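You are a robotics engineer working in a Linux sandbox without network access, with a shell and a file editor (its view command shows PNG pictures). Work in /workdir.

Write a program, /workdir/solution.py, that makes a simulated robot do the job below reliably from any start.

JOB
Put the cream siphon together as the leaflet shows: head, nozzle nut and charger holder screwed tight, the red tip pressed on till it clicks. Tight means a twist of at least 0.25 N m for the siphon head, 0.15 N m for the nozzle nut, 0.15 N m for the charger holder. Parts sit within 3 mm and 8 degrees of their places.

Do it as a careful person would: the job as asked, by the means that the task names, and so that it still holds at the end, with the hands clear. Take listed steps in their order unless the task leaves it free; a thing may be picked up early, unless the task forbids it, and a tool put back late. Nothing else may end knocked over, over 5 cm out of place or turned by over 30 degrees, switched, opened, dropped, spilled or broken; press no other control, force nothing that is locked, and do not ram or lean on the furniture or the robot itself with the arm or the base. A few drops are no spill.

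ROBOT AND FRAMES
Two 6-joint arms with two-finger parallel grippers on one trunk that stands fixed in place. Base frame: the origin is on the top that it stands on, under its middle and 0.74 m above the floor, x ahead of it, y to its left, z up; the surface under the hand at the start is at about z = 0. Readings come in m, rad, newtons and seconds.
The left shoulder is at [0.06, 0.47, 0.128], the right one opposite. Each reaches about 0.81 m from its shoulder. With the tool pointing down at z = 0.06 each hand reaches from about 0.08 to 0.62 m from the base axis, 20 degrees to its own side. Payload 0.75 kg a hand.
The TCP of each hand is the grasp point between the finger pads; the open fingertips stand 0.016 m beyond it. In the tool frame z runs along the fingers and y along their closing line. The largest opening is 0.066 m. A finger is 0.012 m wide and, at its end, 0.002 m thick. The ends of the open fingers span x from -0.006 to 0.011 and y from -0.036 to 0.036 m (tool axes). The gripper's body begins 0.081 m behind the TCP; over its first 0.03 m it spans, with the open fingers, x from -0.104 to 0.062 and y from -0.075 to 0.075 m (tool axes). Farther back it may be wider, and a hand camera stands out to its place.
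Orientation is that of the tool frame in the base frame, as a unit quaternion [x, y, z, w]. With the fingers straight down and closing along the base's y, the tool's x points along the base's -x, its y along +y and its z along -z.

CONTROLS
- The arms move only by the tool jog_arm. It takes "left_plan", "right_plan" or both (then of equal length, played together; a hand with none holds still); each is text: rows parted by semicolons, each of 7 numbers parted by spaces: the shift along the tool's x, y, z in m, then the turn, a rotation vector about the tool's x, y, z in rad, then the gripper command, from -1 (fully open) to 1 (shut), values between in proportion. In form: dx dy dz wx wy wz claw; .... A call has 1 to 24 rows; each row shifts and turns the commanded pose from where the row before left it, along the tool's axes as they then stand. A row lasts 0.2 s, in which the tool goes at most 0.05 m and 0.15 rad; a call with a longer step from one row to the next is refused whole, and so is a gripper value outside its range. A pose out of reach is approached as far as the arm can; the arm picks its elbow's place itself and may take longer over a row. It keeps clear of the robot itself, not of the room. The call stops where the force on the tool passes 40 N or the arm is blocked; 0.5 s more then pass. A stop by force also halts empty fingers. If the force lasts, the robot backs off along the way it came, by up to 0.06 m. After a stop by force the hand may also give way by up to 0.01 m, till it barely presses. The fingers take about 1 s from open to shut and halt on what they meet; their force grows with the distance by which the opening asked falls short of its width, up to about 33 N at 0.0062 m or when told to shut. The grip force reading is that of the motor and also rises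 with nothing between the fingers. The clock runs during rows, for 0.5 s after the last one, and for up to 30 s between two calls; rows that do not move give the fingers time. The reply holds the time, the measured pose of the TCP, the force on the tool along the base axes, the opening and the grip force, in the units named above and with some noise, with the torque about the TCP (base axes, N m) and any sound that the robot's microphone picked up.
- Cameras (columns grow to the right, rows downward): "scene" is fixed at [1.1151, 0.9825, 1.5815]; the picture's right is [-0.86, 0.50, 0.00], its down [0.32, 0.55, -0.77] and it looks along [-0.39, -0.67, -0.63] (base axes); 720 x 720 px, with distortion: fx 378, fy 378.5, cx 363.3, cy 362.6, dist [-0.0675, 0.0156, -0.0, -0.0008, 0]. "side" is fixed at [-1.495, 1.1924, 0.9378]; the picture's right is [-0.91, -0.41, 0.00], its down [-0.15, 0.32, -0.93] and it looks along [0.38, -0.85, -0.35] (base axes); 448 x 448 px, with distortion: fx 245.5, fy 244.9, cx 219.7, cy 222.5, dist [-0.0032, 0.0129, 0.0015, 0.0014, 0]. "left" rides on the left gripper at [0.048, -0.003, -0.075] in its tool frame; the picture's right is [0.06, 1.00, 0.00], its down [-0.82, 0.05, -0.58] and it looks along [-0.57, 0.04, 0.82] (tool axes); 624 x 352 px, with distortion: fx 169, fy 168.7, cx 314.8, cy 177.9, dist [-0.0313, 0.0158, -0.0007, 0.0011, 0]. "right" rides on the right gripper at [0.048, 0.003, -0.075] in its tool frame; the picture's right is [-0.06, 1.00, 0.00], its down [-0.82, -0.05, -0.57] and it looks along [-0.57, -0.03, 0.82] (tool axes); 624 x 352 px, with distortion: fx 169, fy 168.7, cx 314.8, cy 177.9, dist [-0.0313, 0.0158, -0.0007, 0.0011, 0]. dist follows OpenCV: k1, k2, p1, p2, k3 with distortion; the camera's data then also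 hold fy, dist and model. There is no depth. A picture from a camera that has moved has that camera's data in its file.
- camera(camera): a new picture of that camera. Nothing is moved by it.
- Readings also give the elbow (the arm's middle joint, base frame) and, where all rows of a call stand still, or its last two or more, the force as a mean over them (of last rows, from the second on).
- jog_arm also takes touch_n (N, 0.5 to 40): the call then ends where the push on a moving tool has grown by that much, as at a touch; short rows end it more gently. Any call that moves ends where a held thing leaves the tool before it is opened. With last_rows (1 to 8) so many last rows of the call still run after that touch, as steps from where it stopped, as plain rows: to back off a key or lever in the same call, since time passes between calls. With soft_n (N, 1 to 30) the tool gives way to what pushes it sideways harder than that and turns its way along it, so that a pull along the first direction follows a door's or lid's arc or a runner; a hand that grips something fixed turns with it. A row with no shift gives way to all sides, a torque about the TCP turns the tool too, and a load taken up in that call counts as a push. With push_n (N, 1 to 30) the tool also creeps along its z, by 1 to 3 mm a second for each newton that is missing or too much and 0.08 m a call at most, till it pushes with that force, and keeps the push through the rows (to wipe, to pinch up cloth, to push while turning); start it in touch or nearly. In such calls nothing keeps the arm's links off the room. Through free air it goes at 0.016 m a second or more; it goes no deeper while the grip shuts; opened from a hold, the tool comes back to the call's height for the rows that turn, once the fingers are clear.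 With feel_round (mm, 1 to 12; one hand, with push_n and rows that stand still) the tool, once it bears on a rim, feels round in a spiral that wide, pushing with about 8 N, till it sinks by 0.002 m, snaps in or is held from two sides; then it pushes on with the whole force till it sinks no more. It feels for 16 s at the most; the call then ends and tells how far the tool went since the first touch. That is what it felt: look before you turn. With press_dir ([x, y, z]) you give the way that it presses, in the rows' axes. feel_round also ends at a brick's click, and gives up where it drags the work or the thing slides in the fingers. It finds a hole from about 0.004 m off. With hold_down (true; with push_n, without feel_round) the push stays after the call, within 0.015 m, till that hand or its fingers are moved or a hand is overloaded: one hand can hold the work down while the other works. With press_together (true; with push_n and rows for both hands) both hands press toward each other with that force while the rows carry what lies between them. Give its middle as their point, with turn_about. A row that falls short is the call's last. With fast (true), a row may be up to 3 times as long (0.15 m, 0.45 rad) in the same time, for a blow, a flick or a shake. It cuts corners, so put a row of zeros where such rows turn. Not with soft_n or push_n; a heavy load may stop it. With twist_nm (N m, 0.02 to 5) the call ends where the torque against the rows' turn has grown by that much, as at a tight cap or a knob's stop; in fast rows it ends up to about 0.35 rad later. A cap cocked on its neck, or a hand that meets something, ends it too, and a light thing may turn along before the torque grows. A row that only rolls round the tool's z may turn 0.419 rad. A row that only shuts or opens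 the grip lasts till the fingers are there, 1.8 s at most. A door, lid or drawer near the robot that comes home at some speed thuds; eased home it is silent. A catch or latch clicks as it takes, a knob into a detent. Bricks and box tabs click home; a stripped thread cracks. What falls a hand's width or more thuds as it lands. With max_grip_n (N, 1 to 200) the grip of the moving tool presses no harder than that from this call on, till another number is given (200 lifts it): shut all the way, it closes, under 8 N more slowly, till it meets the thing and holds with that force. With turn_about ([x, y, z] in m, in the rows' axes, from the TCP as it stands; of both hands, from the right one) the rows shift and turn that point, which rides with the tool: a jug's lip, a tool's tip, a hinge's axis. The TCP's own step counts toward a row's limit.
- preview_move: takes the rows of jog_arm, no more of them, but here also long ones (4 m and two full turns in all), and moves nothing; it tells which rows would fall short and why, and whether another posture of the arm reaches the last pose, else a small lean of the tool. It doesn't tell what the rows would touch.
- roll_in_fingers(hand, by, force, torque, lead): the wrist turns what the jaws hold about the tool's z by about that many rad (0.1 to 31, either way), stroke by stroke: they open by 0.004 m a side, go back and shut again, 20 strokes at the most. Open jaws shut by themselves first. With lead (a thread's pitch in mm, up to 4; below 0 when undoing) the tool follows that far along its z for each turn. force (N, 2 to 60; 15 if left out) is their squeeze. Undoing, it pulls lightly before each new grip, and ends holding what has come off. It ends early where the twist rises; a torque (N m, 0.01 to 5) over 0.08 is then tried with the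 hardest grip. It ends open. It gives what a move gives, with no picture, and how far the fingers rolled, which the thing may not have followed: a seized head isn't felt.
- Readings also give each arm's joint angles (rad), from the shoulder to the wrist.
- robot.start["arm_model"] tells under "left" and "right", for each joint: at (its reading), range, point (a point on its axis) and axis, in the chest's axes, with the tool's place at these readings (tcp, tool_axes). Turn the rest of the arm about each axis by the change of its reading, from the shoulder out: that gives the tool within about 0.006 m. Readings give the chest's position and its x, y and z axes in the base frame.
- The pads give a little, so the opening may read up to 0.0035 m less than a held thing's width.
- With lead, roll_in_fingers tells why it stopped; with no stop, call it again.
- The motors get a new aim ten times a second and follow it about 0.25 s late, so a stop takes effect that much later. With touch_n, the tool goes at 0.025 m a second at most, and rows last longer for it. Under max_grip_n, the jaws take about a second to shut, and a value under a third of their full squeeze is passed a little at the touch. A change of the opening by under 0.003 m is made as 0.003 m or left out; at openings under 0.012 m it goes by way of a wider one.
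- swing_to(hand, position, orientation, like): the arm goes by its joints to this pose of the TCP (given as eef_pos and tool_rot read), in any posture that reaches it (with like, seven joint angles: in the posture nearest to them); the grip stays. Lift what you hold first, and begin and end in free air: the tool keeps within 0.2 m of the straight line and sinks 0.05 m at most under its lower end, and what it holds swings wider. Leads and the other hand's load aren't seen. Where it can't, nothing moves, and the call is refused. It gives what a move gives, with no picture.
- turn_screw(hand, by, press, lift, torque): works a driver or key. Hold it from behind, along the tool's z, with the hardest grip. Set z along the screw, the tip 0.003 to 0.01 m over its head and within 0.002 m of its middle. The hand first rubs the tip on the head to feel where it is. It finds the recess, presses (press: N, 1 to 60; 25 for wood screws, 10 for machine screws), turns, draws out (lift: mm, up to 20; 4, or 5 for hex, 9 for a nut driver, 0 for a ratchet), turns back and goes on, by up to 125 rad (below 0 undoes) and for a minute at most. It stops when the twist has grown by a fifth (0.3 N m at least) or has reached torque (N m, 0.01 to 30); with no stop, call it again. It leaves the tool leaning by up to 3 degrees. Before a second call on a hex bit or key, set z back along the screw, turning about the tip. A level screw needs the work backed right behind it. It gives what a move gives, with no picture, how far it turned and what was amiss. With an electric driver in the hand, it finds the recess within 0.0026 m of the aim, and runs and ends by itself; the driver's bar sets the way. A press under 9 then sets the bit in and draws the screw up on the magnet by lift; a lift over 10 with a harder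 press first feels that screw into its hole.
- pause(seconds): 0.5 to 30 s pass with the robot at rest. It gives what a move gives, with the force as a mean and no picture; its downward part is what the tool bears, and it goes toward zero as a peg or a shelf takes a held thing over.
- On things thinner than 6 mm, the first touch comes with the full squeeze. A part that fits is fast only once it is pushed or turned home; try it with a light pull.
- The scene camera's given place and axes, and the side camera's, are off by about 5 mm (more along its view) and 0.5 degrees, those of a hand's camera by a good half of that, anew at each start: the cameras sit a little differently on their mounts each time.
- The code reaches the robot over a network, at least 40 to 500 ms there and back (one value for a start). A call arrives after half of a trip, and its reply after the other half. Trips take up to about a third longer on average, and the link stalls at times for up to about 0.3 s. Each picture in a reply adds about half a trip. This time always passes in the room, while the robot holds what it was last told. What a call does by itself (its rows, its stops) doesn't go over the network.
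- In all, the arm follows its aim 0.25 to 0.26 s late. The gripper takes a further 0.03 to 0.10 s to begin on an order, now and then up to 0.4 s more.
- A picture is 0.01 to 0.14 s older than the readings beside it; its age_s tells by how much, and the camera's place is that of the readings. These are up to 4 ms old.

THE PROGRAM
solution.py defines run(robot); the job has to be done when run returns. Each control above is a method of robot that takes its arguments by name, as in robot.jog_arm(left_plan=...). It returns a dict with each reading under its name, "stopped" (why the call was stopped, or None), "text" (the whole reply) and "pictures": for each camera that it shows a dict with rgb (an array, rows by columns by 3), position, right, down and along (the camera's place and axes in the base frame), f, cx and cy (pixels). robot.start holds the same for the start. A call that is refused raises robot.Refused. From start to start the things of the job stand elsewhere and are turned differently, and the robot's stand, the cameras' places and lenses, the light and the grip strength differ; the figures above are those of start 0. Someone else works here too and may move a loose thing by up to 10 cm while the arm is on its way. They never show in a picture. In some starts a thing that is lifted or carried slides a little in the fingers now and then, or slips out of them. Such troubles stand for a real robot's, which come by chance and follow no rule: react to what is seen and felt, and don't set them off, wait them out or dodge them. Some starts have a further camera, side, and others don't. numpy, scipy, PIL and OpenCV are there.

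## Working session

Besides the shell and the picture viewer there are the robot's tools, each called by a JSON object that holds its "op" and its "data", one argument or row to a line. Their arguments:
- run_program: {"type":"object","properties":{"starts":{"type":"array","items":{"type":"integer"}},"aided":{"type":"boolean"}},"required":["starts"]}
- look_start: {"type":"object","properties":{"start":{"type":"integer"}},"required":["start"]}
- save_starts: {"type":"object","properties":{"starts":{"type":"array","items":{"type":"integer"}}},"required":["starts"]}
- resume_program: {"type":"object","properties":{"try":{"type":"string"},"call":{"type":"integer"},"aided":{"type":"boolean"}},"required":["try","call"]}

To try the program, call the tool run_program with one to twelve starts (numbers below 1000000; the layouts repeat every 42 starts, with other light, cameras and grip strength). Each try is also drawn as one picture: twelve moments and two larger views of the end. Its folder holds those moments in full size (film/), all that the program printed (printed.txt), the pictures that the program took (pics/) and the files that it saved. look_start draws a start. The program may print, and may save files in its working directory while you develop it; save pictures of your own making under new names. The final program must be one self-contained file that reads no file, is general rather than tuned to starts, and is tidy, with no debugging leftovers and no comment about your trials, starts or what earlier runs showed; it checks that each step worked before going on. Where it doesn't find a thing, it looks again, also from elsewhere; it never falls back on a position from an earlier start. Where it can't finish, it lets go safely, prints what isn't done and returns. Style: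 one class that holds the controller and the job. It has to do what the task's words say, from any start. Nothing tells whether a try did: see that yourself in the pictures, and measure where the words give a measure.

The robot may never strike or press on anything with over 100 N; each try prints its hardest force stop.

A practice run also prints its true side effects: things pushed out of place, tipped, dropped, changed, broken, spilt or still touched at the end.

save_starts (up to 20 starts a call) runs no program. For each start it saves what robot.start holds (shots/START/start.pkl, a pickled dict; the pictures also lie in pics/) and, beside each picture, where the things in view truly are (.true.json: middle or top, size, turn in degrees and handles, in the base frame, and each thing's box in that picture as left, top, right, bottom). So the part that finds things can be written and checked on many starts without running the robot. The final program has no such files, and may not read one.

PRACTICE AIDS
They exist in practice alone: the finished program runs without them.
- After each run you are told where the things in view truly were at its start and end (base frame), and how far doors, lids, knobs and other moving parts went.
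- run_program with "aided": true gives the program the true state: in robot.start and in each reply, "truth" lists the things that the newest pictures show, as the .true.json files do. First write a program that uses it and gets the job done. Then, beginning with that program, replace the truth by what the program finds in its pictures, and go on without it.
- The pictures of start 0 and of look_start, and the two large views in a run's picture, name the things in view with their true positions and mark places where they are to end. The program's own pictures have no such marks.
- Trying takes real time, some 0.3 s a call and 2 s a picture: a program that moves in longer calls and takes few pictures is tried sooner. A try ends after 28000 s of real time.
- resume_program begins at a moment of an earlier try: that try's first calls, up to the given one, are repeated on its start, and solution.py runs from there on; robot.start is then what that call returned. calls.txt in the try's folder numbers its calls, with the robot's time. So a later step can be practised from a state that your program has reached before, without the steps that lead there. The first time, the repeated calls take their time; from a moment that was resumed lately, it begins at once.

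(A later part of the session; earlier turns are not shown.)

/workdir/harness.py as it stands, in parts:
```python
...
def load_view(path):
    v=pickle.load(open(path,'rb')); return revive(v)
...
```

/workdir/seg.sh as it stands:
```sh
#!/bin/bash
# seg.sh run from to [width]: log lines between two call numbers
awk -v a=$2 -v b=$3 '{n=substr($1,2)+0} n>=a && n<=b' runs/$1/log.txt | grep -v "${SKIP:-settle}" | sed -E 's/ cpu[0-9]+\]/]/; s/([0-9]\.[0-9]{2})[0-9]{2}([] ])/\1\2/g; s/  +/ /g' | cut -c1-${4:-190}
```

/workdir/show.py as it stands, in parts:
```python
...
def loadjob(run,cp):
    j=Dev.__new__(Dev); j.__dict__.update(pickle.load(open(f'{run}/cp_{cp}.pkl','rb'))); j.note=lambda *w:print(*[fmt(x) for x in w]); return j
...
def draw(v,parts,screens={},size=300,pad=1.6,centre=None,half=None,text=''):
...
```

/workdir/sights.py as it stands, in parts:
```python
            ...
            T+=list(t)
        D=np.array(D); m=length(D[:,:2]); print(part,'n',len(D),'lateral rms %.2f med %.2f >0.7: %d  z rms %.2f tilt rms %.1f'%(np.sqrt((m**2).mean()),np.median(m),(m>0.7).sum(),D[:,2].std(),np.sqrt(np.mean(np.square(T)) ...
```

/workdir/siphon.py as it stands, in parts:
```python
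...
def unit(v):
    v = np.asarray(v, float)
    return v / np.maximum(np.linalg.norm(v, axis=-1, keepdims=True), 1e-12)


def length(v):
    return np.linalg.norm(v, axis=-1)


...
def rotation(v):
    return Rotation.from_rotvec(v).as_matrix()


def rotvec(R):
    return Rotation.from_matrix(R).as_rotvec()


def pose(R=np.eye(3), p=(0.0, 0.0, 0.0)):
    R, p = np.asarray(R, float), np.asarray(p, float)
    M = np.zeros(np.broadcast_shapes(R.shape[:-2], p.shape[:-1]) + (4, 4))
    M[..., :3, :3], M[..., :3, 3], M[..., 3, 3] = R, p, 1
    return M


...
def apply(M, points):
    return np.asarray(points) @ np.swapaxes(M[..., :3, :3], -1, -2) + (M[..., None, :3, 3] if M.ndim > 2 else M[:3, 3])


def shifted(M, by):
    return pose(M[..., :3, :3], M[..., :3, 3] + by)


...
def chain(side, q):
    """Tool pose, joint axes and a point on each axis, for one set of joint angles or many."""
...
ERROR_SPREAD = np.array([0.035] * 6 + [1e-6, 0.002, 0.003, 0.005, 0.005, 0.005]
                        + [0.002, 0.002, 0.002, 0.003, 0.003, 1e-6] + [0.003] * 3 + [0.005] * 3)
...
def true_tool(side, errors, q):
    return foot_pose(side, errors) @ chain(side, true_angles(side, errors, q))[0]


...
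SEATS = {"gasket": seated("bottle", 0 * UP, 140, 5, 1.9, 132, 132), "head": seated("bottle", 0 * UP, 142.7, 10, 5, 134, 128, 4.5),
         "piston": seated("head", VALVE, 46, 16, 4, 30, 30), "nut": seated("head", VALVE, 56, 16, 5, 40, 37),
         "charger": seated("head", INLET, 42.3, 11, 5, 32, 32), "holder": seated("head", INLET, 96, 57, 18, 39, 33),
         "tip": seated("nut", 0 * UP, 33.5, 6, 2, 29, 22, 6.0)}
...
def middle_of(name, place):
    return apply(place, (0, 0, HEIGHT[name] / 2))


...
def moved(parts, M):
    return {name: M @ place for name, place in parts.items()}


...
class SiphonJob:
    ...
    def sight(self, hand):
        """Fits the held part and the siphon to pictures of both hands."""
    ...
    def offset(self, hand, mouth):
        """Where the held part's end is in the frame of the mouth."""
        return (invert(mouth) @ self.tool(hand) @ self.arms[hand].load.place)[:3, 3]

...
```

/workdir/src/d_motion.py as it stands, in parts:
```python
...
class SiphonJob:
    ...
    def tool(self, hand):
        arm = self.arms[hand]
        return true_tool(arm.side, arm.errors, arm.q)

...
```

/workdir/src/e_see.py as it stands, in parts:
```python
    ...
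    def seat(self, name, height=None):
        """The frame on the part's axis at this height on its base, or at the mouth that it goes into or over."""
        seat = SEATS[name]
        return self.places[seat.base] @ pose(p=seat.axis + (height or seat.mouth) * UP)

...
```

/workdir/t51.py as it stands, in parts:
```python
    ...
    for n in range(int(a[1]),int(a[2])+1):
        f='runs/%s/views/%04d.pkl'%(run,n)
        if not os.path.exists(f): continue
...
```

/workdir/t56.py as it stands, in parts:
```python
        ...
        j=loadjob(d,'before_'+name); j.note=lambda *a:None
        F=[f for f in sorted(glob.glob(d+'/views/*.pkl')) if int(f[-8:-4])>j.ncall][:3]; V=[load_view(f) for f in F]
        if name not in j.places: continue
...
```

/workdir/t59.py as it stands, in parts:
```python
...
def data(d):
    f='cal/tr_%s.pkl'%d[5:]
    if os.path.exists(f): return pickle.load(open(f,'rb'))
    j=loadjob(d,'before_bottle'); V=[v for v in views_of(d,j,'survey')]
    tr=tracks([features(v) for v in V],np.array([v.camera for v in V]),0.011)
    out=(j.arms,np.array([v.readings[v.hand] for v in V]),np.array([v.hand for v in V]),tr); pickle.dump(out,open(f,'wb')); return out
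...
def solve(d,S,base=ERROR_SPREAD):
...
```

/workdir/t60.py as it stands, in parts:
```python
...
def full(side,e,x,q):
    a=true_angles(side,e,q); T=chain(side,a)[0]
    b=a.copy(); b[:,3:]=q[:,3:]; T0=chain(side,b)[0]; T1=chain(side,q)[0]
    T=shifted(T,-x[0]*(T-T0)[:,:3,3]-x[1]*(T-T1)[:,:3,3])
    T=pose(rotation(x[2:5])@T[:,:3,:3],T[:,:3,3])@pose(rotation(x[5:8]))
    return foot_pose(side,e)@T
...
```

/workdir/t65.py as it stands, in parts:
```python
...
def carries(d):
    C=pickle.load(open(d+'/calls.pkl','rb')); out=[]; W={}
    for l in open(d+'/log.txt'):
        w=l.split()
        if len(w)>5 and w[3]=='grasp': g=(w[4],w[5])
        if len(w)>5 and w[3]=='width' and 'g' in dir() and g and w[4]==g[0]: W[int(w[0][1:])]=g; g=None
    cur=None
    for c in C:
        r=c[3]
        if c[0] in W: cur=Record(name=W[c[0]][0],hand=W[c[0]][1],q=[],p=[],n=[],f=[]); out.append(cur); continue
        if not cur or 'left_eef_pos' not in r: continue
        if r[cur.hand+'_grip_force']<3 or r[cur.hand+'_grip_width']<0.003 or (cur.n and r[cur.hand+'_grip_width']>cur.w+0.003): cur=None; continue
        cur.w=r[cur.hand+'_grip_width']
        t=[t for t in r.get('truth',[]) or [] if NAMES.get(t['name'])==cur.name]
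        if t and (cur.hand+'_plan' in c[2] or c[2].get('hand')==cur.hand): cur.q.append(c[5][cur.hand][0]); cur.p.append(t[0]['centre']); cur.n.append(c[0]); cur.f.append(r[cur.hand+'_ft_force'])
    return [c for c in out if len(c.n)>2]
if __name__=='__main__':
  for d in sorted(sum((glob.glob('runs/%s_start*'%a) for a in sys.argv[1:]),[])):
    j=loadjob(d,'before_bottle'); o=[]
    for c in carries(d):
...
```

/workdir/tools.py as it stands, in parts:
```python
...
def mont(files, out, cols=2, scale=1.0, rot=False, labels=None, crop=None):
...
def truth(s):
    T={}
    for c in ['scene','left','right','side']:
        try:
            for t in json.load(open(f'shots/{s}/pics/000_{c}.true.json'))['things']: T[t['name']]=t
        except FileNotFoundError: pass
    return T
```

```bash
cd /workdir && cat > t66.py <<'EOF'
"""raw reading errors at pick-up and hover, using the in-hand place from the hand's own camera"""
from t65 import *
def pairs(d):
    f='cal/pr_%s.pkl'%d[5:]
    if os.path.exists(f): return pickle.load(open(f,'rb'))
    out=[]; files=sorted(glob.glob(d+'/views/*.pkl'))
    for c in carries(d):
        if c.name in('bottle','head'): continue
        fs=[g for g in files if c.n[0]<int(g[-8:-4])<=c.n[-1]]
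        if len(fs)<4: continue
        v=pickle.load(open(fs[-1],'rb')); to_tool=v.hands[0 if v.hand==c.hand else 1][0]
        x=middle_of(c.name,to_tool@v.held[c.name]); p=np.array(c.p)-[0.002,0,0]
        k=[i for i in range(len(p)) if length((p[i]-p[-1])[:2])<0.01 and c.n[i]<v.n]
        if k and p[k[0]][2]>0.12: out.append(Record(name=c.name,hand=c.hand,x=x,q=np.array(c.q)[[0]+k[:3]],p=p[[0]+k[:3]]))
    pickle.dump(out,open(f,'wb')); return out
if __name__=='__main__':
  for d in sys.argv[1:]:
    d='runs/'+d.replace('_','_start'); j=loadjob(d,'before_bottle')
    for h,a in j.arms.items(): print(d,h,a.errors[:6]*1000,a.errors[12:18]*1000,a.errors[18:]*1000)
    for c in sorted(pairs(d),key=lambda c:c.hand):
        a=j.arms[c.hand]
        for i in (0,1):
            T=true_tool(a.side,a.errors,c.q[i]); N=chain(a.side,c.q[i])[0]; tcp=c.p[i]-T[:3,:3]@c.x
            print(c.hand[0],c.name[:3],'q',c.q[i],'at',N[:3,3]*1000,'true-read',(tcp-N[:3,3])*1000,'model-read',(T-N)[:3,3]*1000,'rot',rotvec(T[:3,:3]@N[:3,:3].T)*1000)
EOF
python t66.py 030_23 030_28 030_31 030_32 | sed -E 's/  +/ /g'
```

```text
runs/030_start23 left [ 18.9 3.8 5.8 -29.6 5.8 85.3] [-0. 0.5 1.2 4.7 -5. -0. ] [-3.4 1.8 5.6 -6.4 -2.9 -1.7]
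runs/030_start23 right [ 6.4 3.1 -10. -38.9 60. -31.1] [ 0. -0.5 0.4 -5.6 5. 0. ] [ 3.4 1. -0.5 -3. 2.3 -0.6]
l gas q [ 1.2 0.2 2. -0. 1.4 2.9] at [165.8 207.5 55.2] true-read [4.5 1.3 0. ] model-read [-0.5 2.3 -0.4] rot [ 32.4 -61.2 40.5]
l gas q [ 1.4 0.5 1. -0.1 1.2 0.1] at [188.2 -90.7 205.1] true-read [-0.5 0.1 -3.6] model-read [-6.5 -0.4 -4. ] rot [10.2 2.5 60.6]
l pis q [ 0.9 0.3 1.7 -0.1 1.1 1.9] at [326. 148.1 54.9] true-read [ 1.8 2.2 -0.8] model-read [-3.5 0.2 -0.8] rot [ 24.2 -25.2 52.8]
l pis q [ 1.2 0.2 1.9 -0.3 -0.6 0.2] at [227.4 -74.5 247.1] true-read [-7.7 -3.5 -4.9] model-read [-14.3 -4.1 -6.2] rot [ 11.5 59.2 -32.1]
l nut q [ 1.4 0.3 1.7 -0.2 1. -2. ] at [147.5 39.8 63.8] true-read [ 2.1 1.4 -1.7] model-read [-3.7 1.2 -2.2] rot [ 6.8 -24.1 52.8]
l nut q [ 0.9 0.7 1. 1.4 1.5 -1.8] at [234.2 -86. 251.9] true-read [-4.5 -1.3 -9.3] model-read [-11.9 -2. -9.1] rot [ 90.9 31.4 -10.6]
r gas q [ 1.3 0.1 1.5 0. 1.4 -2.7] at [181.1 -71.6 206.6] true-read [ 8.9 -10.2 -2.3] model-read [ 2. -12.8 -2.2] rot [-72.6 -16.2 39.4]
r gas q [ 1.3 0.1 1.5 0. 1.4 -2.7] at [181.1 -71.6 206.6] true-read [ 8.9 -10.2 -2.3] model-read [ 2. -12.8 -2.2] rot [-72.6 -16.2 39.4]
r cha q [ 1.4 0.7 1.1 -0.3 1.6 2.2] at [209.6 -6.1 87.9] true-read [ 8.3 -9.7 3.2] model-read [ 3.2 -11.2 6.1] rot [-72.8 -21.8 21.8]
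r cha q [ 1.5 0.2 1.2 -0.4 1.7 1.8] at [180.1 -71. 264.8] true-read [ 8.9 -10. 1.2] model-read [ 4.3 -12. 3. ] rot [-73.3 -26. 4.2]
r hol q [ 0.6 -0.2 2.4 -0.2 0.9 1.5] at [ 296.4 -349.5 66.4] true-read [ 2.3 -8.3 -0.3] model-read [ -5.2 -11.1 -0.9] rot [-76.5 33.4 50.3]
r hol q [ 1.3 -0.4 2.5 0.1 -0.8 -0. ] at [193.9 -96.8 328.4] true-read [ 2.3 8. -14.6] model-read [ -5.9 6.4 -14.1] rot [-82.7 -35.8 23.9]
r tip q [ 1.2 -0.1 2.3 0.1 0.7 2.9] at [ 167.5 -167.1 67.6] true-read [ 5.4 -9.5 -4.8] model-read [ -1.2 -12. -3.8] rot [-71.5 -8.1 61.9]
r tip q [ 0.7 0.4 1.4 1.2 1.9 -2. ] at [236.7 -87.6 253.6] true-read [-0.9 -8.6 -4.6] model-read [ -6.7 -10.9 -1.4] rot [ 0.5 -4.3 76.8]
runs/030_start28 left [-14.2 -16. -31.7 20.5 59.8 23.7] [0. 0.8 1.8 1. 5.2 0. ] [ 2.1 0.9 5.6 0. -0.3 -0.5]
runs/030_start28 right [-0.1 -0.1 3.5 14.6 18.1 28.8] [-0. -0.8 0.8 -2.1 -5.2 -0. ] [ 0.1 3. -1.2 -2.3 0.7 0.6]
l gas q [ 1.3 0.4 1.7 -0.5 1.2 2.1] at [245.7 101. 57.1] true-read [ 5.4 11.5 5.7] model-read [ 1. 14. 7.2] rot [31.8 13.1 68.4]
l gas q [ 1.3 0.5 1. 0. 1.2 -0.2] at [ 213.4 -104.6 205.2] true-read [ 5.2 15.4 -0.1] model-read [ 1.9 13.6 -1.5] rot [45.7 50.2 31.2]
l pis q [ 1.1 0.2 2. -0.4 1.5 2.7] at [243.9 282. 55.9] true-read [3.9 8.5 7.6] model-read [-3.5 8.2 11.5] rot [33.2 10.4 61.8]
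l pis q [ 1.4 0.5 1.1 -0.3 0.9 0.5] at [ 240.6 -117.2 229.3] true-read [ 8.8 13.6 -3.8] model-read [ 6. 14.2 -4.7] rot [38.4 48.6 49. ]
r nut q [ 1.4 0.7 1.1 -0.1 1.5 2.7] at [179.1 16.8 62.2] true-read [ 1. -6.6 -1.5] model-read [-4.3 -5.7 -1.1] rot [-24.2 8.5 -32.7]
r nut q [ 1. -0.1 2.6 -0.3 -1.1 0.1] at [ 238. -108. 245.3] true-read [ 8.4 -3.3 -5.6] model-read [ 1.2 -2. -4.3] rot [-8. 39. -8.6]
r cha q [ 0.9 -0.3 2.3 0.1 0.8 2.8] at [ 231.1 -236.8 90.1] true-read [-1.6 -4.8 -2.2] model-read [-6. -3.8 -1.6] rot [-10.8 27.1 -34.2]
r cha q [1.1 0.2 1.2 0.2 1.6 1.9] at [225.9 -75.6 258.7] true-read [-0.6 -5.1 -1.7] model-read [-6.1 -3.3 -1.2] rot [-22.4 23.2 -22.8]
r hol q [0.7 0.2 2. 0.4 0.7 2.2] at [ 370.8 -163. 62.7] true-read [-1.8 -3.3 -1.1] model-read [-6.3 -1.9 -0.9] rot [ -1.4 34.4 -29.4]
r hol q [ 0.7 0.1 1.5 1.1 1.6 -1.7] at [229.2 -78.7 315.9] true-read [ 1.1 -3.8 2.3] model-read [-5.7 -2. 2.1] rot [-17.6 36.6 3.3]
r tip q [ 1.5 0.8 0.9 -0.1 1.4 -2. ] at [116.8 91.1 60.7] true-read [ 2.6 -6.4 -3.1] model-read [-3.7 -5.9 -2.7] rot [-25.3 11.9 -31.5]
r tip q [ 0.6 0.4 1.9 1.7 1.9 -2.3] at [ 248. -104.5 251. ] true-read [ 3.4 -3.6 3.7] model-read [-1.6 -2.8 4.2] rot [-4.1 30.6 13.8]
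runs/030_start31 left [ 29. -6.1 -3.8 -120. -0.8 -16.3] [-0.1 -1.1 -0.7 6.1 1.8 -0. ] [-3.6 -2.5 2.5 2.3 -1.9 0.3]
runs/030_start31 right [ 5.9 7.5 -9.8 5. -31.7 55.7] [ 0.1 1.1 2. -3.2 -1.8 0. ] [ 7.6 -2. -3.8 0.2 6.7 1.1]
l gas q [ 1.2 0.4 1.5 0.1 1.2 -0.9] at [191. 33.7 68. ] true-read [ 3.8 -1.8 -1.9] model-read [ 8.6 2. -3. ] rot [ 37.7 -105.2 -89.6]
l gas q [ 1. 0.2 1.4 0.1 1.6 -0.9] at [279.3 128.9 207.5] true-read [ 6.5 -0.4 -2.4] model-read [ 9.9 5.4 -3. ] rot [ 71.8 -98.7 -48.7]
l gas q [ 0.9 0.1 1.5 0.2 1.4 -0.1] at [284.1 121.4 212. ] true-read [ 4.7 1.1 -2.9] model-read [ 8.7 5.5 -4.4] rot [ 75.2 -99.2 -51. ]
l gas q [ 0.9 0.1 1.5 0.2 1.4 -0.1] at [284.1 121.4 212. ] true-read [ 4.7 1.1 -2.9] model-read [ 8.7 5.5 -4.4] rot [ 75.2 -99.2 -51. ]
l pis q [ 1. -0.2 2.3 0. 0.8 -2.8] at [204.6 212.5 70.8] true-read [ 3.1 -1.9 1. ] model-read [ 7.2 2.3 -1.1] rot [ 53.2 -89.6 -112.2]
l pis q [ 0.9 0. 1.5 0.1 1.4 -2.9] at [288.9 141.4 244.2] true-read [ 6.5 -0.7 -1.3] model-read [ 9.7 5.2 -2.2] rot [ 75.8 -99.5 -40. ]
l tip q [ 1.1 0.9 0.7 0.3 1.4 -0.8] at [265.5 -98.4 72.4] true-read [-0.6 -1.2 -9.3] model-read [ 4.5 2.3 -8.8] rot [ 52.5 -112. -47.2]
l tip q [ 0.8 -0.2 2.6 -0.2 -1. 0.2] at [320.5 174.4 255.9] true-read [-30.1 -27.1 -6.7] model-read [-25.7 -20.8 -4.9] rot [ 70.5 -72.1 -113.2]
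r nut q [ 1.2 0.3 1.9 -0. 1.6 -0.1] at [ 162.1 -227.2 53. ] true-read [-6.9 5.9 -3.2] model-read [ 0.3 9.1 -3.1] rot [ 18.4 -41.1 -41.1]
r nut q [ 1.3 0.5 1.1 -0.5 0.7 0.5] at [303.7 127.4 235.8] true-read [-9.4 3.6 5.2] model-read [-5. 9.8 3.5] rot [ 54.5 29.8 -13.1]
r cha q [ 0.6 0.5 1.5 -0.3 1.9 2.7] at [ 353. -331.5 90.4] true-read [-5.5 2.7 -5.2] model-read [ 3.6 6.9 -3.9] rot [ 1.1 -59.1 -21.5]
r cha q [ 1.1 0.4 1.2 0.2 0.7 -0.3] at [303.7 94.5 257.2] true-read [-5.8 3.4 5.2] model-read [-1. 8.7 4.8] rot [ 40.3 29.3 -35.7]
r hol q [ 1. 0.4 1.6 0.1 1. -0.4] at [308. -78.3 60.2] true-read [-4.9 5. 2.5] model-read [ 1.8 10. 1.4] rot [ 27.3 -8.6 -53.4]
r hol q [ 1.1 0.3 1.7 -0.3 -0.6 0.2] at [302.2 99.3 307.4] true-read [-9.6 -1.8 6.6] model-read [-4.4 4.3 6.3] rot [44.8 43.8 21.7]
runs/030_start32 left [ -1.1 0.2 8.4 17.9 -46.1 31.5] [ 0.1 -2.3 2.7 2.6 -4.8 0. ] [-1. 3.1 0.8 -1.3 -2.9 -0.6]
runs/030_start32 right [ 23.7 -7.8 -11.9 -101.5 6.4 42. ] [-0.1 2.3 -0.9 -6.3 4.8 0. ] [ 0.1 -2.6 -1.2 0.9 -1.7 0.9]
l gas q [ 1.3 0.1 2. -0.1 1. -1.8] at [174.5 147.5 67.7] true-read [-7.5 -5.2 -0.6] model-read [-1.3 -8.7 -0.8] rot [-37. -0.1 39.6]
l gas q [ 1.1 0.2 1.5 -0.1 1.5 -1.9] at [256.3 118.8 201.9] true-read [-6.7 -7.2 -0.5] model-read [ -0.2 -10.7 -1.3] rot [-37.2 -5.8 31.3]
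l pis q [ 0.9 -0.1 2.2 0.2 1. 1.7] at [220.5 224.7 75.4] true-read [-3. -5.9 1.8] model-read [ 2.7 -7.9 0.7] rot [-25.5 -15. 50.7]
l pis q [1. 0.1 1.5 0.1 1.5 2.6] at [257.3 118.2 243.8] true-read [-5.4 -8.3 1.4] model-read [ 0.4 -10.9 0.5] rot [-36.3 -1.7 35.4]
l nut q [1.2 0.8 0.9 0. 1.5 2.5] at [235.8 -47.6 60. ] true-read [-5.5 -7.4 -1.7] model-read [-0.8 -9.6 -2.4] rot [-33.7 1.2 36.2]
l nut q [ 1.1 -0.3 2.5 0.1 -0.6 -0.1] at [250.5 113. 234.3] true-read [-6.3 4.7 4.9] model-read [1.3 0. 7.3] rot [-50.9 15.8 17.3]
l tip q [ 1.4 0.3 1.8 -0.1 1.1 2.2] at [131.8 88.3 53.6] true-read [-9.4 -7.2 -3.6] model-read [-2.2 -8.4 -1.8] rot [-34.9 4.5 39.8]
l tip q [ 1.2 -0.3 2.5 0.2 -0.6 -0.2] at [248.3 109.7 238.2] true-read [-4.2 4.1 3.6] model-read [2.1 0.5 6.9] rot [-49.5 14.3 22.7]
r cha q [ 0.4 0.6 1.2 0.6 1.8 -2.4] at [ 411.4 -196.6 106.4] true-read [-5.1 -1.4 -9.4] model-read [ -2. -5.8 -11.2] rot [-118. -22.5 24.2]
r cha q [ 1. 0.4 1. 0.5 1.2 -0.7] at [268.5 70.6 279.3] true-read [ -3.6 3.1 -10.4] model-read [ 2.8 0.8 -11.6] rot [-60.3 -55.3 -21.6]
r hol q [0.7 0.6 1.2 0. 1.1 0.5] at [ 470.1 -108.7 60.3] true-read [-0.3 3.5 -0.2] model-read [ 3.8 -1.5 -2.2] rot [-73.7 -56.9 8.7]
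r hol q [ 1.2 0.2 1.9 0. -0.7 0. ] at [292.9 54.6 318. ] true-read [-28.9 16.6 -4. ] model-read [-22.7 13.6 -3.5] rot [-25.4 -41. 76.8]
```

```bash
cd /workdir && cat > t67.py <<'EOF'
"""model variants judged by the carried parts' true places, after a common rigid alignment"""
from t66 import *
from multiprocessing import Pool
from scipy.optimize import least_squares
def base(**k):
    B=ERROR_SPREAD.copy()
    if 'sag' in k: B[7:12]=k['sag']
    if 'foot' in k: B[12:15]=k['foot']
    if 'ftilt' in k: B[15:17]=k['ftilt']
    if 'off' in k: B[:6]=k['off']
    if 'cam' in k: B[18:21]=k['cam']
    return B
def tiltset(s): return {k+3+i:s for k in (12,18,24,30,36) for i in range(3)}
def shiftset(s): return {k+i:s for k in (12,18,24,30,36) for i in range(3)}
V={'now':({},base()),'foot':({},base(foot=0.006,ftilt=0.006)),'nosag':({},base(sag=1e-5,foot=0.006,ftilt=0.006)),
   'sag1':({},base(sag=0.001,foot=0.006,ftilt=0.006)),
   'tilt':(tiltset(0.02),base(sag=0.001,foot=0.006,ftilt=0.006)),'tiltshift':({**tiltset(0.02),**shiftset(0.003)},base(sag=0.001,foot=0.006,ftilt=0.006)),
   'gaincos':({i:0.02 for i in range(12)},base(sag=0.001,foot=0.006,ftilt=0.006)),}
def judge(d,S,e):
    arms=data(d)[0]; A=[];B=[]
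    for c in pairs(d):
        k=list(arms).index(c.hand); x=np.zeros(42); x[list(S)]=e[k,24:]
        T=full(arms[c.hand].side,e[k,:24],x,c.q[:2]); A+=list(apply(T,c.x[None])[:,0]); B+=list(c.p[:2])
    A,B=np.array(A),np.array(B); m=A.mean(0)
    f=lambda p:np.r_[((A-m)@rotation(p[3:]).T+m+p[:3]-B).ravel()*1000,p[3:]/0.008*1.5]
    r=least_squares(f,np.zeros(6),loss='soft_l1',f_scale=2).fun[:-3].reshape(-1,3); return length(r)
def one(d):
    o={}
    for k,(S,B) in V.items():
        c,p,e=solve(d,S,B); o[k]=(c,p,judge(d,S,e),e)
    return d,o
def main(runs):
    ds=[d for d in sorted(sum((glob.glob('runs/%s_start*'%a) for a in runs),[])) if os.path.exists(d+'/cp_before_holder.pkl')]; R={k:[] for k in V}; C={k:0 for k in V}
    with Pool(2) as p:
        for d,o in p.imap(one,ds):
            ok=np.min([v[2] for v in o.values()],0)<9
            print(d[5:].ljust(12),' | '.join('%s %.0f+%.0f %.1f'%(k,v[0],v[1],np.sqrt(np.mean(v[2][ok]**2))) for k,v in o.items()),flush=True)
            for k in V: R[k]+=list(o[k][2][ok]); C[k]+=o[k][0]/len(ds)
    for k in V: print(k,round(C[k]),'rms %.2f'%np.sqrt(np.mean(np.square(R[k]))),np.percentile(R[k],(50,90,97,100)))
if __name__=='__main__': main(sys.argv[1:])
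EOF
time python t67.py 030
```

```text
030_start17  now 3209+16 1.4 | foot 3209+16 1.4 | nosag 3310+12 1.3 | sag1 3230+26 1.3 | tilt 3168+18 1.4 | tiltshift 3142+16 2.0 | gaincos 3154+19 1.8
030_start20  now 4268+27 1.3 | foot 4267+26 1.3 | nosag 4308+23 1.4 | sag1 4273+28 1.2 | tilt 4261+24 1.2 | tiltshift 4242+24 3.9 | gaincos 4229+28 1.2
030_start23  now 2736+40 1.7 | foot 2732+33 1.7 | nosag 2957+23 1.6 | sag1 2762+48 1.8 | tilt 2667+36 1.6 | tiltshift 2623+22 2.5 | gaincos 2636+37 1.7
030_start25  now 2601+47 1.5 | foot 2601+47 1.5 | nosag 2796+17 1.4 | sag1 2664+46 1.6 | tilt 2484+24 1.7 | tiltshift 2430+24 2.3 | gaincos 2474+37 1.9
030_start26  now 3357+15 1.1 | foot 3357+15 1.1 | nosag 3406+13 1.0 | sag1 3364+19 1.0 | tilt 3305+14 1.2 | tiltshift 3286+12 1.8 | gaincos 3295+19 1.5
030_start27  now 2730+26 1.4 | foot 2729+24 1.4 | nosag 2752+21 1.3 | sag1 2735+24 1.4 | tilt 2717+22 1.6 | tiltshift 2711+17 2.6 | gaincos 2706+24 1.7
030_start28  now 3188+42 1.7 | foot 3188+38 1.7 | nosag 3447+12 2.0 | sag1 3246+49 1.8 | tilt 2886+19 2.1 | tiltshift 2833+26 3.4 | gaincos 2936+40 2.8
030_start29  now 3899+39 1.8 | foot 3897+33 1.8 | nosag 4122+18 1.5 | sag1 3937+38 1.7 | tilt 3765+25 1.9 | tiltshift 3672+23 2.1 | gaincos 3768+27 1.6
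030_start30  now 2807+41 1.4 | foot 2806+26 1.5 | nosag 2939+13 2.4 | sag1 2837+32 1.9 | tilt 2614+23 2.3 | tiltshift 2543+28 3.0 | gaincos 2586+29 2.5
030_start31  now 3121+38 1.2 | foot 3121+32 1.2 | nosag 3166+31 1.3 | sag1 3127+37 1.3 | tilt 3023+27 1.5 | tiltshift 2980+30 2.4 | gaincos 2950+49 1.7
030_start32  now 3199+34 1.8 | foot 3197+23 1.8 | nosag 3291+20 1.7 | sag1 3208+26 1.8 | tilt 3153+19 2.1 | tiltshift 3134+20 2.0 | gaincos 3117+25 1.9
030_start33  now 2828+23 1.4 | foot 2827+20 1.4 | nosag 2915+17 1.4 | sag1 2836+25 1.4 | tilt 2776+25 1.4 | tiltshift 2745+18 2.2 | gaincos 2749+17 1.6
now 3162 rms 1.50 [1.2 2.3 3.  3.5]
foot 3161 rms 1.51 [1.2 2.3 2.9 3.5]
nosag 3284 rms 1.57 [1.2 2.3 3.4 4.3]
sag1 3185 rms 1.54 [1.2 2.3 2.9 3.3]
tilt 3068 rms 1.69 [1.4 2.5 3.5 4.2]
tiltshift 3028 rms 2.59 [2.  4.  5.5 8.2]
gaincos 3050 rms 1.87 [1.5 2.8 3.7 5.1]
real	0m23.393s
user	0m43.616s
sys	0m0.287s
```

```bash
cd /workdir && ./seg.sh 030_start25 700 800 220 | head -70; python t66.py 030_25 | sed -E 's/  +/ /g'
```

```text
[702 1080s] fit holder 0.56 [ 0.83 -0.968 -0.85] top 0.637 [ 0.83 -0.59 -1.02] eye [-0.34 -2.713 -0.23] tint 0.909 
[702 1080s] inspect holder 0.56 [-0.32 0.18 0.17] 0.0161
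[702 1080s] truth ('holder', [0.158, 0.091, 0.197], -85.0, 0, [0.161, 0.234]) ('bottle', [0.15, 0.105, 0.07], -100.0, 0, [0.0, 0.14])
[704 1088s] DONE holder ('holder', [0.158, 0.091, 0.197], -85.0, 0, [0.161, 0.234]) ('bottle', [0.15, 0.105, 0.07], -100.0, 0, [0.0, 0.14])
[704 1088s] CHECKPOINT before_tip 704
[709 1101s] match tip [0.21 0.00 0. ] 0.68 0.68 [0.06 0.995 0.07]
[709 1101s] match tip [0.21 0.00 0. ] 0.50 0.50 [-0.01 -0.98 -0.15]
[709 1101s] match tip [0.21 0.00 0. ] 0.42 0.42 [-0.29 -0.95 0.01]
[709 1101s] match tip [0.21 0.00 0. ] 0.68 0.68 [0.06 0.995 0.07]
[709 1101s] match tip [0.21 0.00 0. ] 0.50 0.50 [-0.04 -0.98 -0.17]
[709 1101s] grasp tip left cost 3.456 tilt 1.55 [1.24 0.66 1.13 0.06 1.41 2.76] 0.0314
[714 1114s] refit tip 0.74 [-1.44 -0.29 0.45]
[717 1116s] refit tip 0.72 [-0.00 -0.008 0.17]
[722 1123s] width tip 0.0154
[723 1125s] bring 1.639 [ 1.47 -0.52 2.7 0.17 -0.64 -0.13]
[726 1134s] crossed True 0.02339
[731 1141s] fit tip 0.59 [-0.09 1.60 0.58] top 0.46 [ 1.80 -1.51 0.03] eye [-1.29 -2.49 -2.13] tint 0.75 
[731 1141s] offset [ 5.24 0.51 29.749 ] [0.00 0.00]
[732 1145s] lowered 10 [-0.07 0.92 8.82]
[734 1145s] fit tip 0.52 [-0.27 1.368 -0.42] top 0.39 [ 0.18 0.255 -0.36] eye [-1.88 -1.99 -1.47] tint 0.56 
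[734 1145s] offset [1.19 0.51 8.54] [-0.00 -0.02]
[737 1150s] lowered 3.5 [0.16 0.04 3.89]
[739 1150s] fit tip 0.457 [-1.80 5.19 -0.58] top 0.39 [-2.01 1.80 0.51] eye [-3.17 -0.60 -0.63] tint 0.63 
[739 1150s] offset [ 2.94 -0.47 2.58] [ 0.014 -0.01]
[741 1154s] lowered 3.5 [ 0.264 -0.22 2.70]
[743 1154s] fit tip 0.45 [-1.924 1.91 -5.46] top 0.41 [-0.89 1.57 -0.282 ] eye [-3.83 3.63 -2.32] tint 0.66 
[743 1154s] offset [ 0.98 0.53 -2.64] [ 0.01 -0.02]
[745 1158s] lowered 3.5 [0.34 0.67 2.26]
[747 1158s] fit tip 0.45 [1.09 0.183 3.26] top 0.41 [0.54 1.985 0.97] eye [-4.16 3.21 0.31] tint 0.64 
[747 1158s] offset [-1.52 0.94 4.43] [-0.00 0.00]
[751 1164s] lowered 3.5 [-0.30 -0.47 2.21]
[753 1164s] fit tip 0.47 [ 0.04 -0.33 -1.02] top 0.41 [-0.68 0.87 1.04] eye [-3.51 4.41 -0.32] tint 0.62 
[753 1164s] offset [-1.80 -0.14 -0.48] [ 0.008 -0.00]
[754 1166s] lowered 3.5 [-0.34 0.391 3.06]
[756 1166s] fit tip 0.51 [-0.31 0.31 -0.06] top 0.43 [-3.33 -1.31 1.32] eye [-7.14 3.02 1.35] tint 0.64 
[756 1166s] offset [-0.09 -2.90 1.18] [0.01 0.01]
[757 1169s] lowered 3.5 [ 0.75 -0.802 2.11]
[757 1169s] TROUBLE the tip does not come in line with its seat
[762 1181s] crossed True 0.01252
[763 1185s] TROUBLE what a hand holds could not be put down
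[763 1185s] TROUBLE what a hand holds could not be put down
[763 1185s] TROUBLE what a hand holds could not be put down
[763 1185s] TROUBLE what a hand holds could not be put down
[763 1185s] TROUBLE what a hand holds could not be put down
[763 1185s] TROUBLE what a hand holds could not be put down
[763 1185s] FAILED tip ('tip', [0.263, 0.418, 0.269], -106.0, 90, [0.257, 0.281]) ('bottle', [0.15, 0.105, 0.07], -100.0, 0, [0.0, 0.14])
[763 1185s] END wall 3296
runs/030_start25 left [-31.4 -16.3 -36.6 58.8 52.5 -55.3] [ 0.1 0.8 0.2 0.7 -1.1 0. ] [-3.2 -3.9 2.2 3.3 3.9 1.1]
runs/030_start25 right [ 8.6 1.1 -7.5 -0.4 11.4 32.4] [-0.1 -0.8 -0. -0.9 1.1 0. ] [ 2.3 -2.1 -2.9 0.8 0.8 0.7]
l gas q [ 0.9 0.4 1.7 -0. 1.1 2.5] at [329.2 114.8 59.6] true-read [ 1. 10.2 3.7] model-read [-4. 11.6 4.6] rot [ 4.1 65.7 -0.4]
l gas q [ 1.3 0.1 1.6 -0. 1.4 2.9] at [170.6 92.8 192.7] true-read [ 2.5 12.6 2.2] model-read [-3.1 14.1 1.8] rot [ 33.4 64.1 -16.7]
l pis q [1. 0. 2.1 0.1 1. 1.2] at [216.5 189. 65.4] true-read [-1.3 7.9 3.6] model-read [-5.6 7.9 5.3] rot [-1.7 62.3 1. ]
l pis q [ 1.3 -0.1 1.6 0.1 1.4 2.1] at [146. 109.4 236. ] true-read [ 1.6 11.2 1.8] model-read [-4.3 13.1 2.2] rot [ 23.8 60.6 -30.6]
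r nut q [ 1.5 0. 2.3 -0.5 1.3 -0.7] at [ 168.6 -250.2 60.8] true-read [ 0.6 -2.3 0.1] model-read [-1.6 0.1 1.2] rot [ 6.7 -14.3 -21.9]
r nut q [ 1.3 0.3 1.4 0.8 0.8 -1.1] at [142.6 113.3 224.4] true-read [-1.3 -0.8 -0.9] model-read [-6.3 -0.5 -0.7] rot [-14.9 28.1 -2.5]
r cha q [ 0.7 0.4 1.6 0.7 0.7 -1.2] at [417.8 -50.7 95.5] true-read [-1.4 -0. -1.9] model-read [-4.9 2.6 -0.6] rot [ -0.2 27.5 -10. ]
r cha q [ 1.3 0.4 1.2 0.4 1.1 -0.7] at [159.5 88.9 253.3] true-read [-1.1 -1.5 -1.7] model-read [-5.4 -0.9 -1. ] rot [-14.8 22.1 -12.2]
r hol q [ 1.1 0.2 2. -0.5 1.3 -0.8] at [ 277.8 -234.9 60.4] true-read [-0.7 -1.1 3.1] model-read [-1.9 0.7 1. ] rot [ 0.8 -15.5 -22.2]
r hol q [ 1.2 0.2 1.3 0.6 0.8 -0.8] at [157.7 83.9 305. ] true-read [-0.1 -2.7 -0. ] model-read [-5.7 -0.4 -1.1] rot [-13.8 28.3 -3.8]
```

```bash
cd /workdir && cat > t68.py <<'EOF'
from t67 import *
d='runs/030_start25'; c=[c for c in carries(d) if c.name=='tip'][0]; v=pickle.load(open(d+'/views/0730.pkl','rb')); x=middle_of('tip',v.hands[0][0]@v.held['tip'])
print(c.n[:9],x*1000)
for k,(S,B) in V.items():
    _,_,e=solve(d,S,B); xx=np.zeros(42); xx[list(S)]=e[0,24:]; T=full(1,e[0,:24],xx,np.array(c.q))
    print(k,((np.array(c.p)-[0.002,0,0]-apply(T,x[None])[:,0])*1000)[[0,2,4,5]].tolist().__repr__()[:0],*((np.array(c.p)-[0.002,0,0]-apply(T,x[None])[:,0])*1000)[[0,2,4,5]],e[0,:12]*1000)
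EOF
python t68.py | sed -E 's/  +/ /g'; python t67.py 028 024 | tail -34
```

```text
[723, 724, 725, 726, 727, 732, 735, 736, 737] [-5.8 -0. 14.3]
now [ 4.5 -1.4 0.4] [-4.6 0.3 -1.8] [ 4.4 2.6 -4.1] [ 4.2 3.6 -5.9] [-31. -17. -35.4 58.8 52.3 -55.3 0. 0.5 12.4 -10.5 -11.8 7.1]
foot [ 4.5 -1.1 0.4] [-4.7 0.4 -1.9] [ 4.1 2.7 -4.1] [ 4. 3.8 -6. ] [-29. -16.8 -35.8 58.8 52.3 -55.3 -0. 0.5 12.4 -10.5 -11.8 7.2]
nosag [ 4.6 -1.4 2.2] [-3.7 2.4 -3.2] [ 4.4 4.8 -3.7] [ 4.1 5.2 -3.9] [-28.5 -1.9 1.6 59. 53.6 -55. -0. 0. 0. -0. 0. 0. ]
sag1 [ 4.5 -2. 0.9] [-4.5 -0.2 -2.3] [ 4.2 2. -3.5] [ 4.1 2.6 -4.6] [-29.9 -18.7 -3.2 58.8 50.1 -55.7 0. 1.1 5. -1.1 0.1 0.2]
tilt [ 6.2 -0.9 4.3] [-5.5 1. -5.4] [ 6.6 5.5 -6.1] [ 6.6 6.2 -6.4] [ -6. -4.4 -6.1 31.7 33.6 -43.4 -0. 1.6 1.9 -0.7 -0.5 0.1]
tiltshift [ 4.3 -1.6 5.4] [-3.5 3.4 -2.4] [ 5. 5.2 -5.6] [ 4.6 5.6 -5.9] [ -7.5 -0.2 -5.1 35.2 32.1 -41. -0. 1.1 1.2 -0.2 -1. 0.1]
gaincos [ 4.2 -1.3 -7.1] [-3.5 2.6 -1.5] [4. 3.9 1.4] [3.7 4. 1.1] [-34.6 -14. 1.4 62.3 58.5 -59.2 -0. 0.3 1.5 -0.5 -0.2 0.1]
024_start1   now 3473+11 1.3 | foot 3473+10 1.3 | nosag 3496+9 1.4 | sag1 3477+10 1.4 | tilt 3450+9 1.4 | tiltshift 3423+10 2.1 | gaincos 3414+13 2.1
024_start10  now 2938+32 1.2 | foot 2935+21 1.1 | nosag 2981+16 1.2 | sag1 2947+23 1.2 | tilt 2937+19 1.2 | tiltshift 2902+15 2.5 | gaincos 2917+19 1.3
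024_start12  now 3171+11 0.9 | foot 3171+9 0.9 | nosag 3184+8 0.9 | sag1 3174+9 0.9 | tilt 3131+10 1.0 | tiltshift 3097+10 1.3 | gaincos 3096+12 1.2
024_start14  now 1923+32 1.5 | foot 1922+26 1.4 | nosag 1979+18 1.4 | sag1 1943+26 1.3 | tilt 1849+20 2.3 | tiltshift 1835+19 2.4 | gaincos 1841+27 2.2
024_start15  now 3973+16 2.8 | foot 3973+13 2.8 | nosag 4110+9 2.9 | sag1 3991+29 2.9 | tilt 3917+19 3.0 | tiltshift 3891+11 3.3 | gaincos 3883+17 4.0
024_start5   now 2893+36 1.8 | foot 2891+33 1.8 | nosag 3011+25 1.6 | sag1 2913+38 1.6 | tilt 2772+24 1.5 | tiltshift 2752+23 2.4 | gaincos 2786+38 2.3
024_start6   now 2787+35 1.4 | foot 2786+25 1.4 | nosag 2845+19 1.5 | sag1 2809+24 1.4 | tilt 2756+21 1.4 | tiltshift 2737+20 1.5 | gaincos 2721+21 2.7
024_start7   now 3264+26 2.0 | foot 3265+24 2.0 | nosag 3341+19 1.9 | sag1 3276+25 2.1 | tilt 3155+20 2.2 | tiltshift 3135+17 2.8 | gaincos 3154+29 2.3
024_start9   now 3772+33 1.1 | foot 3770+23 1.1 | nosag 3833+18 1.4 | sag1 3784+23 1.2 | tilt 3654+16 1.2 | tiltshift 3615+16 2.0 | gaincos 3660+29 1.7
028_start11  now 2306+20 1.7 | foot 2305+16 1.7 | nosag 2334+12 1.9 | sag1 2317+14 1.9 | tilt 2253+15 1.7 | tiltshift 2221+14 2.5 | gaincos 2251+15 2.0
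028_start13  now 1906+18 1.3 | foot 1905+14 1.3 | nosag 1929+10 1.3 | sag1 1915+13 1.3 | tilt 1897+11 1.4 | tiltshift 1882+10 1.3 | gaincos 1870+13 1.4
028_start18  now 2519+17 1.5 | foot 2519+15 1.5 | nosag 2559+14 1.6 | sag1 2525+15 1.5 | tilt 2486+13 1.6 | tiltshift 2447+15 2.7 | gaincos 2455+17 1.6
028_start19  now 2313+14 1.7 | foot 2313+12 1.7 | nosag 2326+11 1.7 | sag1 2315+12 1.7 | tilt 2288+10 1.8 | tiltshift 2268+11 2.0 | gaincos 2268+15 2.1
028_start21  now 3140+35 3.1 | foot 3139+34 3.1 | nosag 3332+25 2.4 | sag1 3168+43 2.8 | tilt 2844+28 3.0 | tiltshift 2760+37 4.7 | gaincos 2809+50 6.3
028_start22  now 2588+18 1.5 | foot 2588+17 1.4 | nosag 2615+16 1.4 | sag1 2592+19 1.4 | tilt 2564+19 1.6 | tiltshift 2551+17 2.5 | gaincos 2560+17 1.6
028_start24  now 3008+34 1.8 | foot 3007+26 1.9 | nosag 3168+18 2.1 | sag1 3035+38 1.8 | tilt 2891+20 2.0 | tiltshift 2849+24 2.6 | gaincos 2884+30 2.8
028_start8   now 3349+18 1.6 | foot 3349+14 1.6 | nosag 3490+12 1.6 | sag1 3358+27 1.5 | tilt 3231+19 1.7 | tiltshift 3186+14 1.8 | gaincos 3212+20 1.6
now 2902 rms 1.73 [1.3 2.5 3.4 6.7]
foot 2901 rms 1.73 [1.3 2.5 3.4 6.7]
nosag 2972 rms 1.70 [1.3 2.5 3.4 6.7]
sag1 2914 rms 1.70 [1.3 2.4 3.6 6.5]
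tilt 2828 rms 1.84 [1.3 2.5 4.  7.1]
tiltshift 2797 rms 2.45 [1.6 3.7 5.3 8.7]
gaincos 2811 rms 2.54 [ 1.5  3.6  5.6 13.6]
```

```bash
cd /workdir && cat > t69.py <<'EOF'
"""fit_with_top on given sight pairs: t69.py 030_25:730,733"""
from t53 import *
def sight_at(run,n,show=False):
    run=run.replace('_','_start'); V=[load_view('runs/%s/views/%04d.pkl'%(run,k)) for k in (n,n+1)]; v=V[0]; name=next(iter(v.held))
    j=loadjob('runs/'+run,'before_'+name); j.places=dict(v.places)
    for h,a in j.arms.items(): a.q=V[1].readings[h]
    j.arms[v.hand].load=Record(name=name,place=v.hands[0][0]@v.held[name]); it=iter(V); j.look=lambda h:next(it)
    try: j.sight(v.hand)
    except j.Trouble as e: print(e)
    t=lambda k:np.array(v.truth[[a for a,b in NAMES.items() if b==k][0]]['centre'])
    P=j.tool(v.hand)@j.arms[v.hand].load.place
    print(run,n,name,'error',((middle_of(name,P)-middle_of('bottle',j.places['bottle']))-(t(name)-t('bottle')))*1000,j.offset(v.hand,j.seat(name))*1000)
    return [draw(u,{name:P,**{k:j.places[k] for k in j.built}},centre=P[:3,3],half=0.06,size=400,text='%s %d'%(run,u.n)) for u in j.last_views]
if __name__=='__main__':
    ims=[]
    for a in sys.argv[1:]:
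        run,ns=a.split(':')
        for n in ns.split(','): ims+=sight_at(run,int(n))
    mont(ims,'v/a.png',cols=4,labels=['']*99)
EOF
python t69.py 030_25:730,733,738,755
```

```text
fit tip 0.5915 [-0.0987  1.6047  0.5818] top 0.4673 [ 1.8078 -1.5142  0.0361] eye [-1.2911 -2.4945 -2.1356] tint 0.7538 
030_start25 730 tip error [ 0.4601 -0.0845  6.0486] [ 5.2491  0.5185 29.749 ]
fit tip 0.5253 [-0.2736  1.368  -0.4228] top 0.3964 [ 0.1806  0.255  -0.3682] eye [-1.8886 -1.9921 -1.4746] tint 0.5613 
030_start25 733 tip error [0.5494 0.022  7.8389] [1.1936 0.5112 8.5428]
fit tip 0.457 [-1.8047  5.1959 -0.5886] top 0.3975 [-2.0161  1.8099  0.5149] eye [-3.1706 -0.6084 -0.6317] tint 0.6322 
030_start25 738 tip error [0.7782 1.6984 4.8818] [ 2.9481 -0.4787  2.5853]
fit tip 0.5158 [-0.3159  0.3135 -0.0621] top 0.4311 [-3.3333 -1.3155  1.3297] eye [-7.1428  3.0256  1.3521] tint 0.6426 
030_start25 755 tip error [ 3.4504  1.7084 -1.5175] [-0.0917 -2.9037  1.1856]
```

View /workdir/v/a.png

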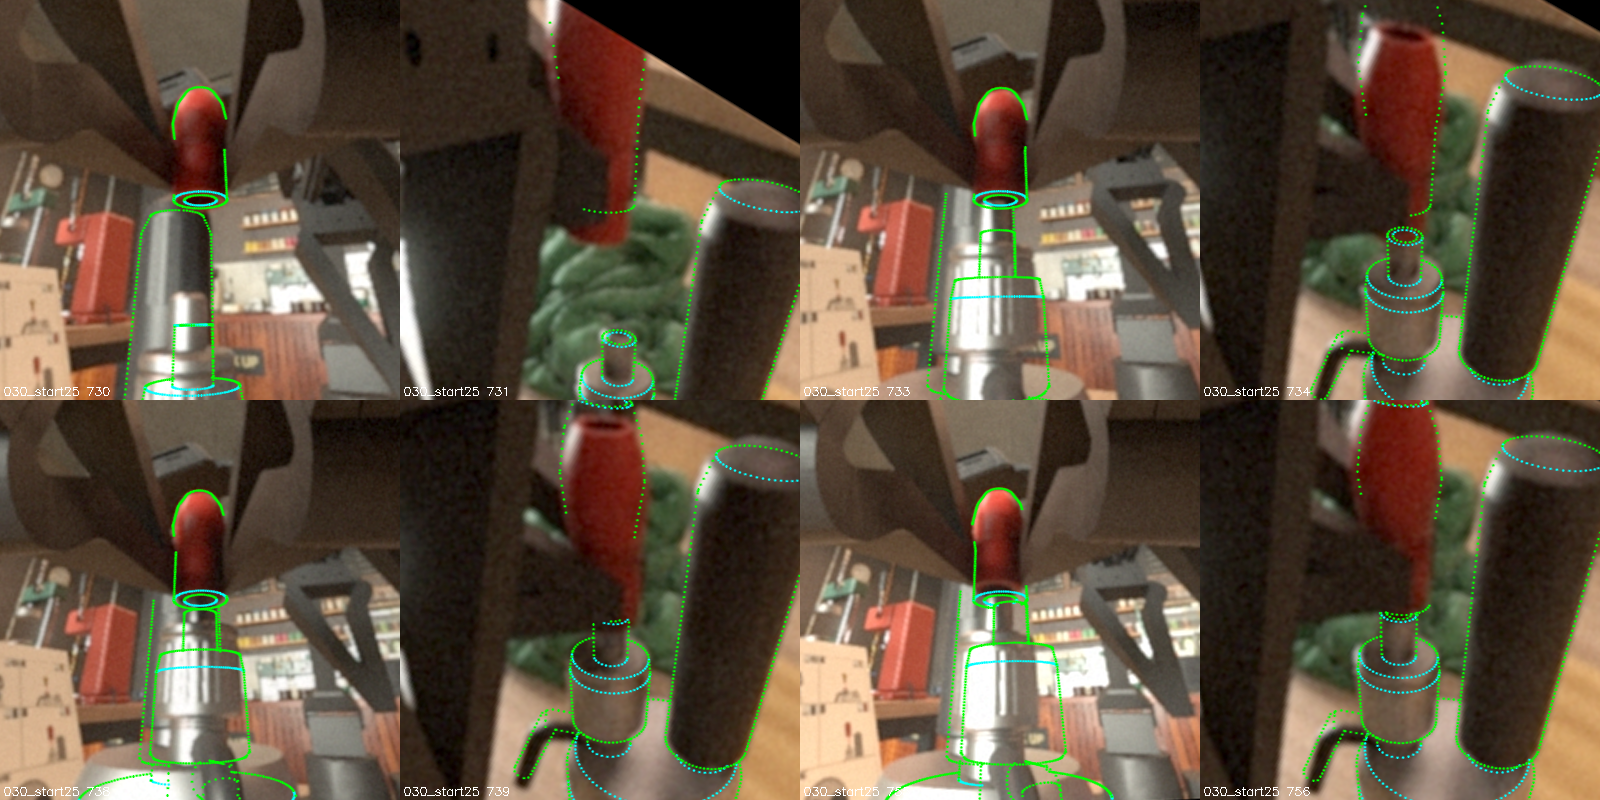

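```bash
cd /workdir && cp -r src src_v6 && cat > t70.py <<'EOF'
"""all sights of some runs: error against the truth -> file"""
from t53 import *
from multiprocessing import Pool
def one(d):
    out=[]; L=[l.split() for l in open(d+'/log.txt')]; ns=[int(w[0][1:])-1 for w in L if len(w)>4 and w[3]=='offset']; last=None; j=loadjob(d,'before_gasket'); j.note=lambda *w:None
    rng=np.random.default_rng(1)
    for n in ns:
        V=[load_view('%s/views/%04d.pkl'%(d,k)) for k in (n,n+1)]; v=V[0]; name=next(iter(v.held)); cnt=cnt+1 if name==last else 0; last=name
        if cnt>1: continue
        for push in (0,1):
          j.built={k:SEATS[k].home if k in SEATS else 0 for k in ['bottle',*SEATS][:list(SEATS).index(name)+1]}
          s=unit(rng.normal(size=3))*0.007*push; s2=rng.normal(size=3)*0.002*push
          j.places=moved(v.places,pose(p=s+s2)); U=[V[0],Record(**{**vars(V[1]),'camera':shifted(V[1].camera,s),'hands':[(V[1].hands[0][0]@pose(p=-s),V[1].hands[0][1]),V[1].hands[1]]})]
          for h,a in j.arms.items(): a.q=V[1].readings[h]
          j.arms[v.hand].load=Record(name=name,place=v.hands[0][0]@v.held[name]); it=iter(U); j.look=lambda h:next(it); t0=time.process_time()
          try: j.sight(v.hand); ok=1
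          except j.Trouble as e: ok=0
          t=lambda k:np.array(v.truth[[a for a,b in NAMES.items() if b==k][0]]['centre'])
          P=j.tool(v.hand)@j.arms[v.hand].load.place; c=middle_of(name,P) if name!='head' else apply(P,[0.010,0,0.023])
          out.append((d[5:],n,name,push,ok,((c-middle_of('bottle',j.places['bottle']))-(t(name)-t('bottle')))*1000,time.process_time()-t0)); j.arms[v.hand].load=None
    return out
if __name__=='__main__':
    np.set_printoptions(precision=1)
    with Pool(2) as p: R=sum(p.map(one,sorted(sum((glob.glob('runs/%s_start*'%a) for a in sys.argv[1:]),[])),1),[])
    for push in (0,1):
        E=np.array([length(r[5]) for r in R if r[3]==push]); print(push,len(E),np.percentile(E,(50,90,97)),'over 3:',(E>3).sum(),'trouble',sum(1-r[4] for r in R if r[3]==push),'cpu',np.mean([r[6] for r in R]))
    for r in [r for r in R if length(r[5])>3][:int(os.environ.get('N',0))]: print(*r[:6])
EOF
time python t70.py 030
```

```text
0 168 [1.  2.  3.6] over 3: 9 trouble 0 cpu 0.8801377494702392
1 168 [1.2 7.2 9.1] over 3: 34 trouble 0 cpu 0.8801377494702392
real	2m31.766s
user	4m57.266s
sys	0m0.481s
```

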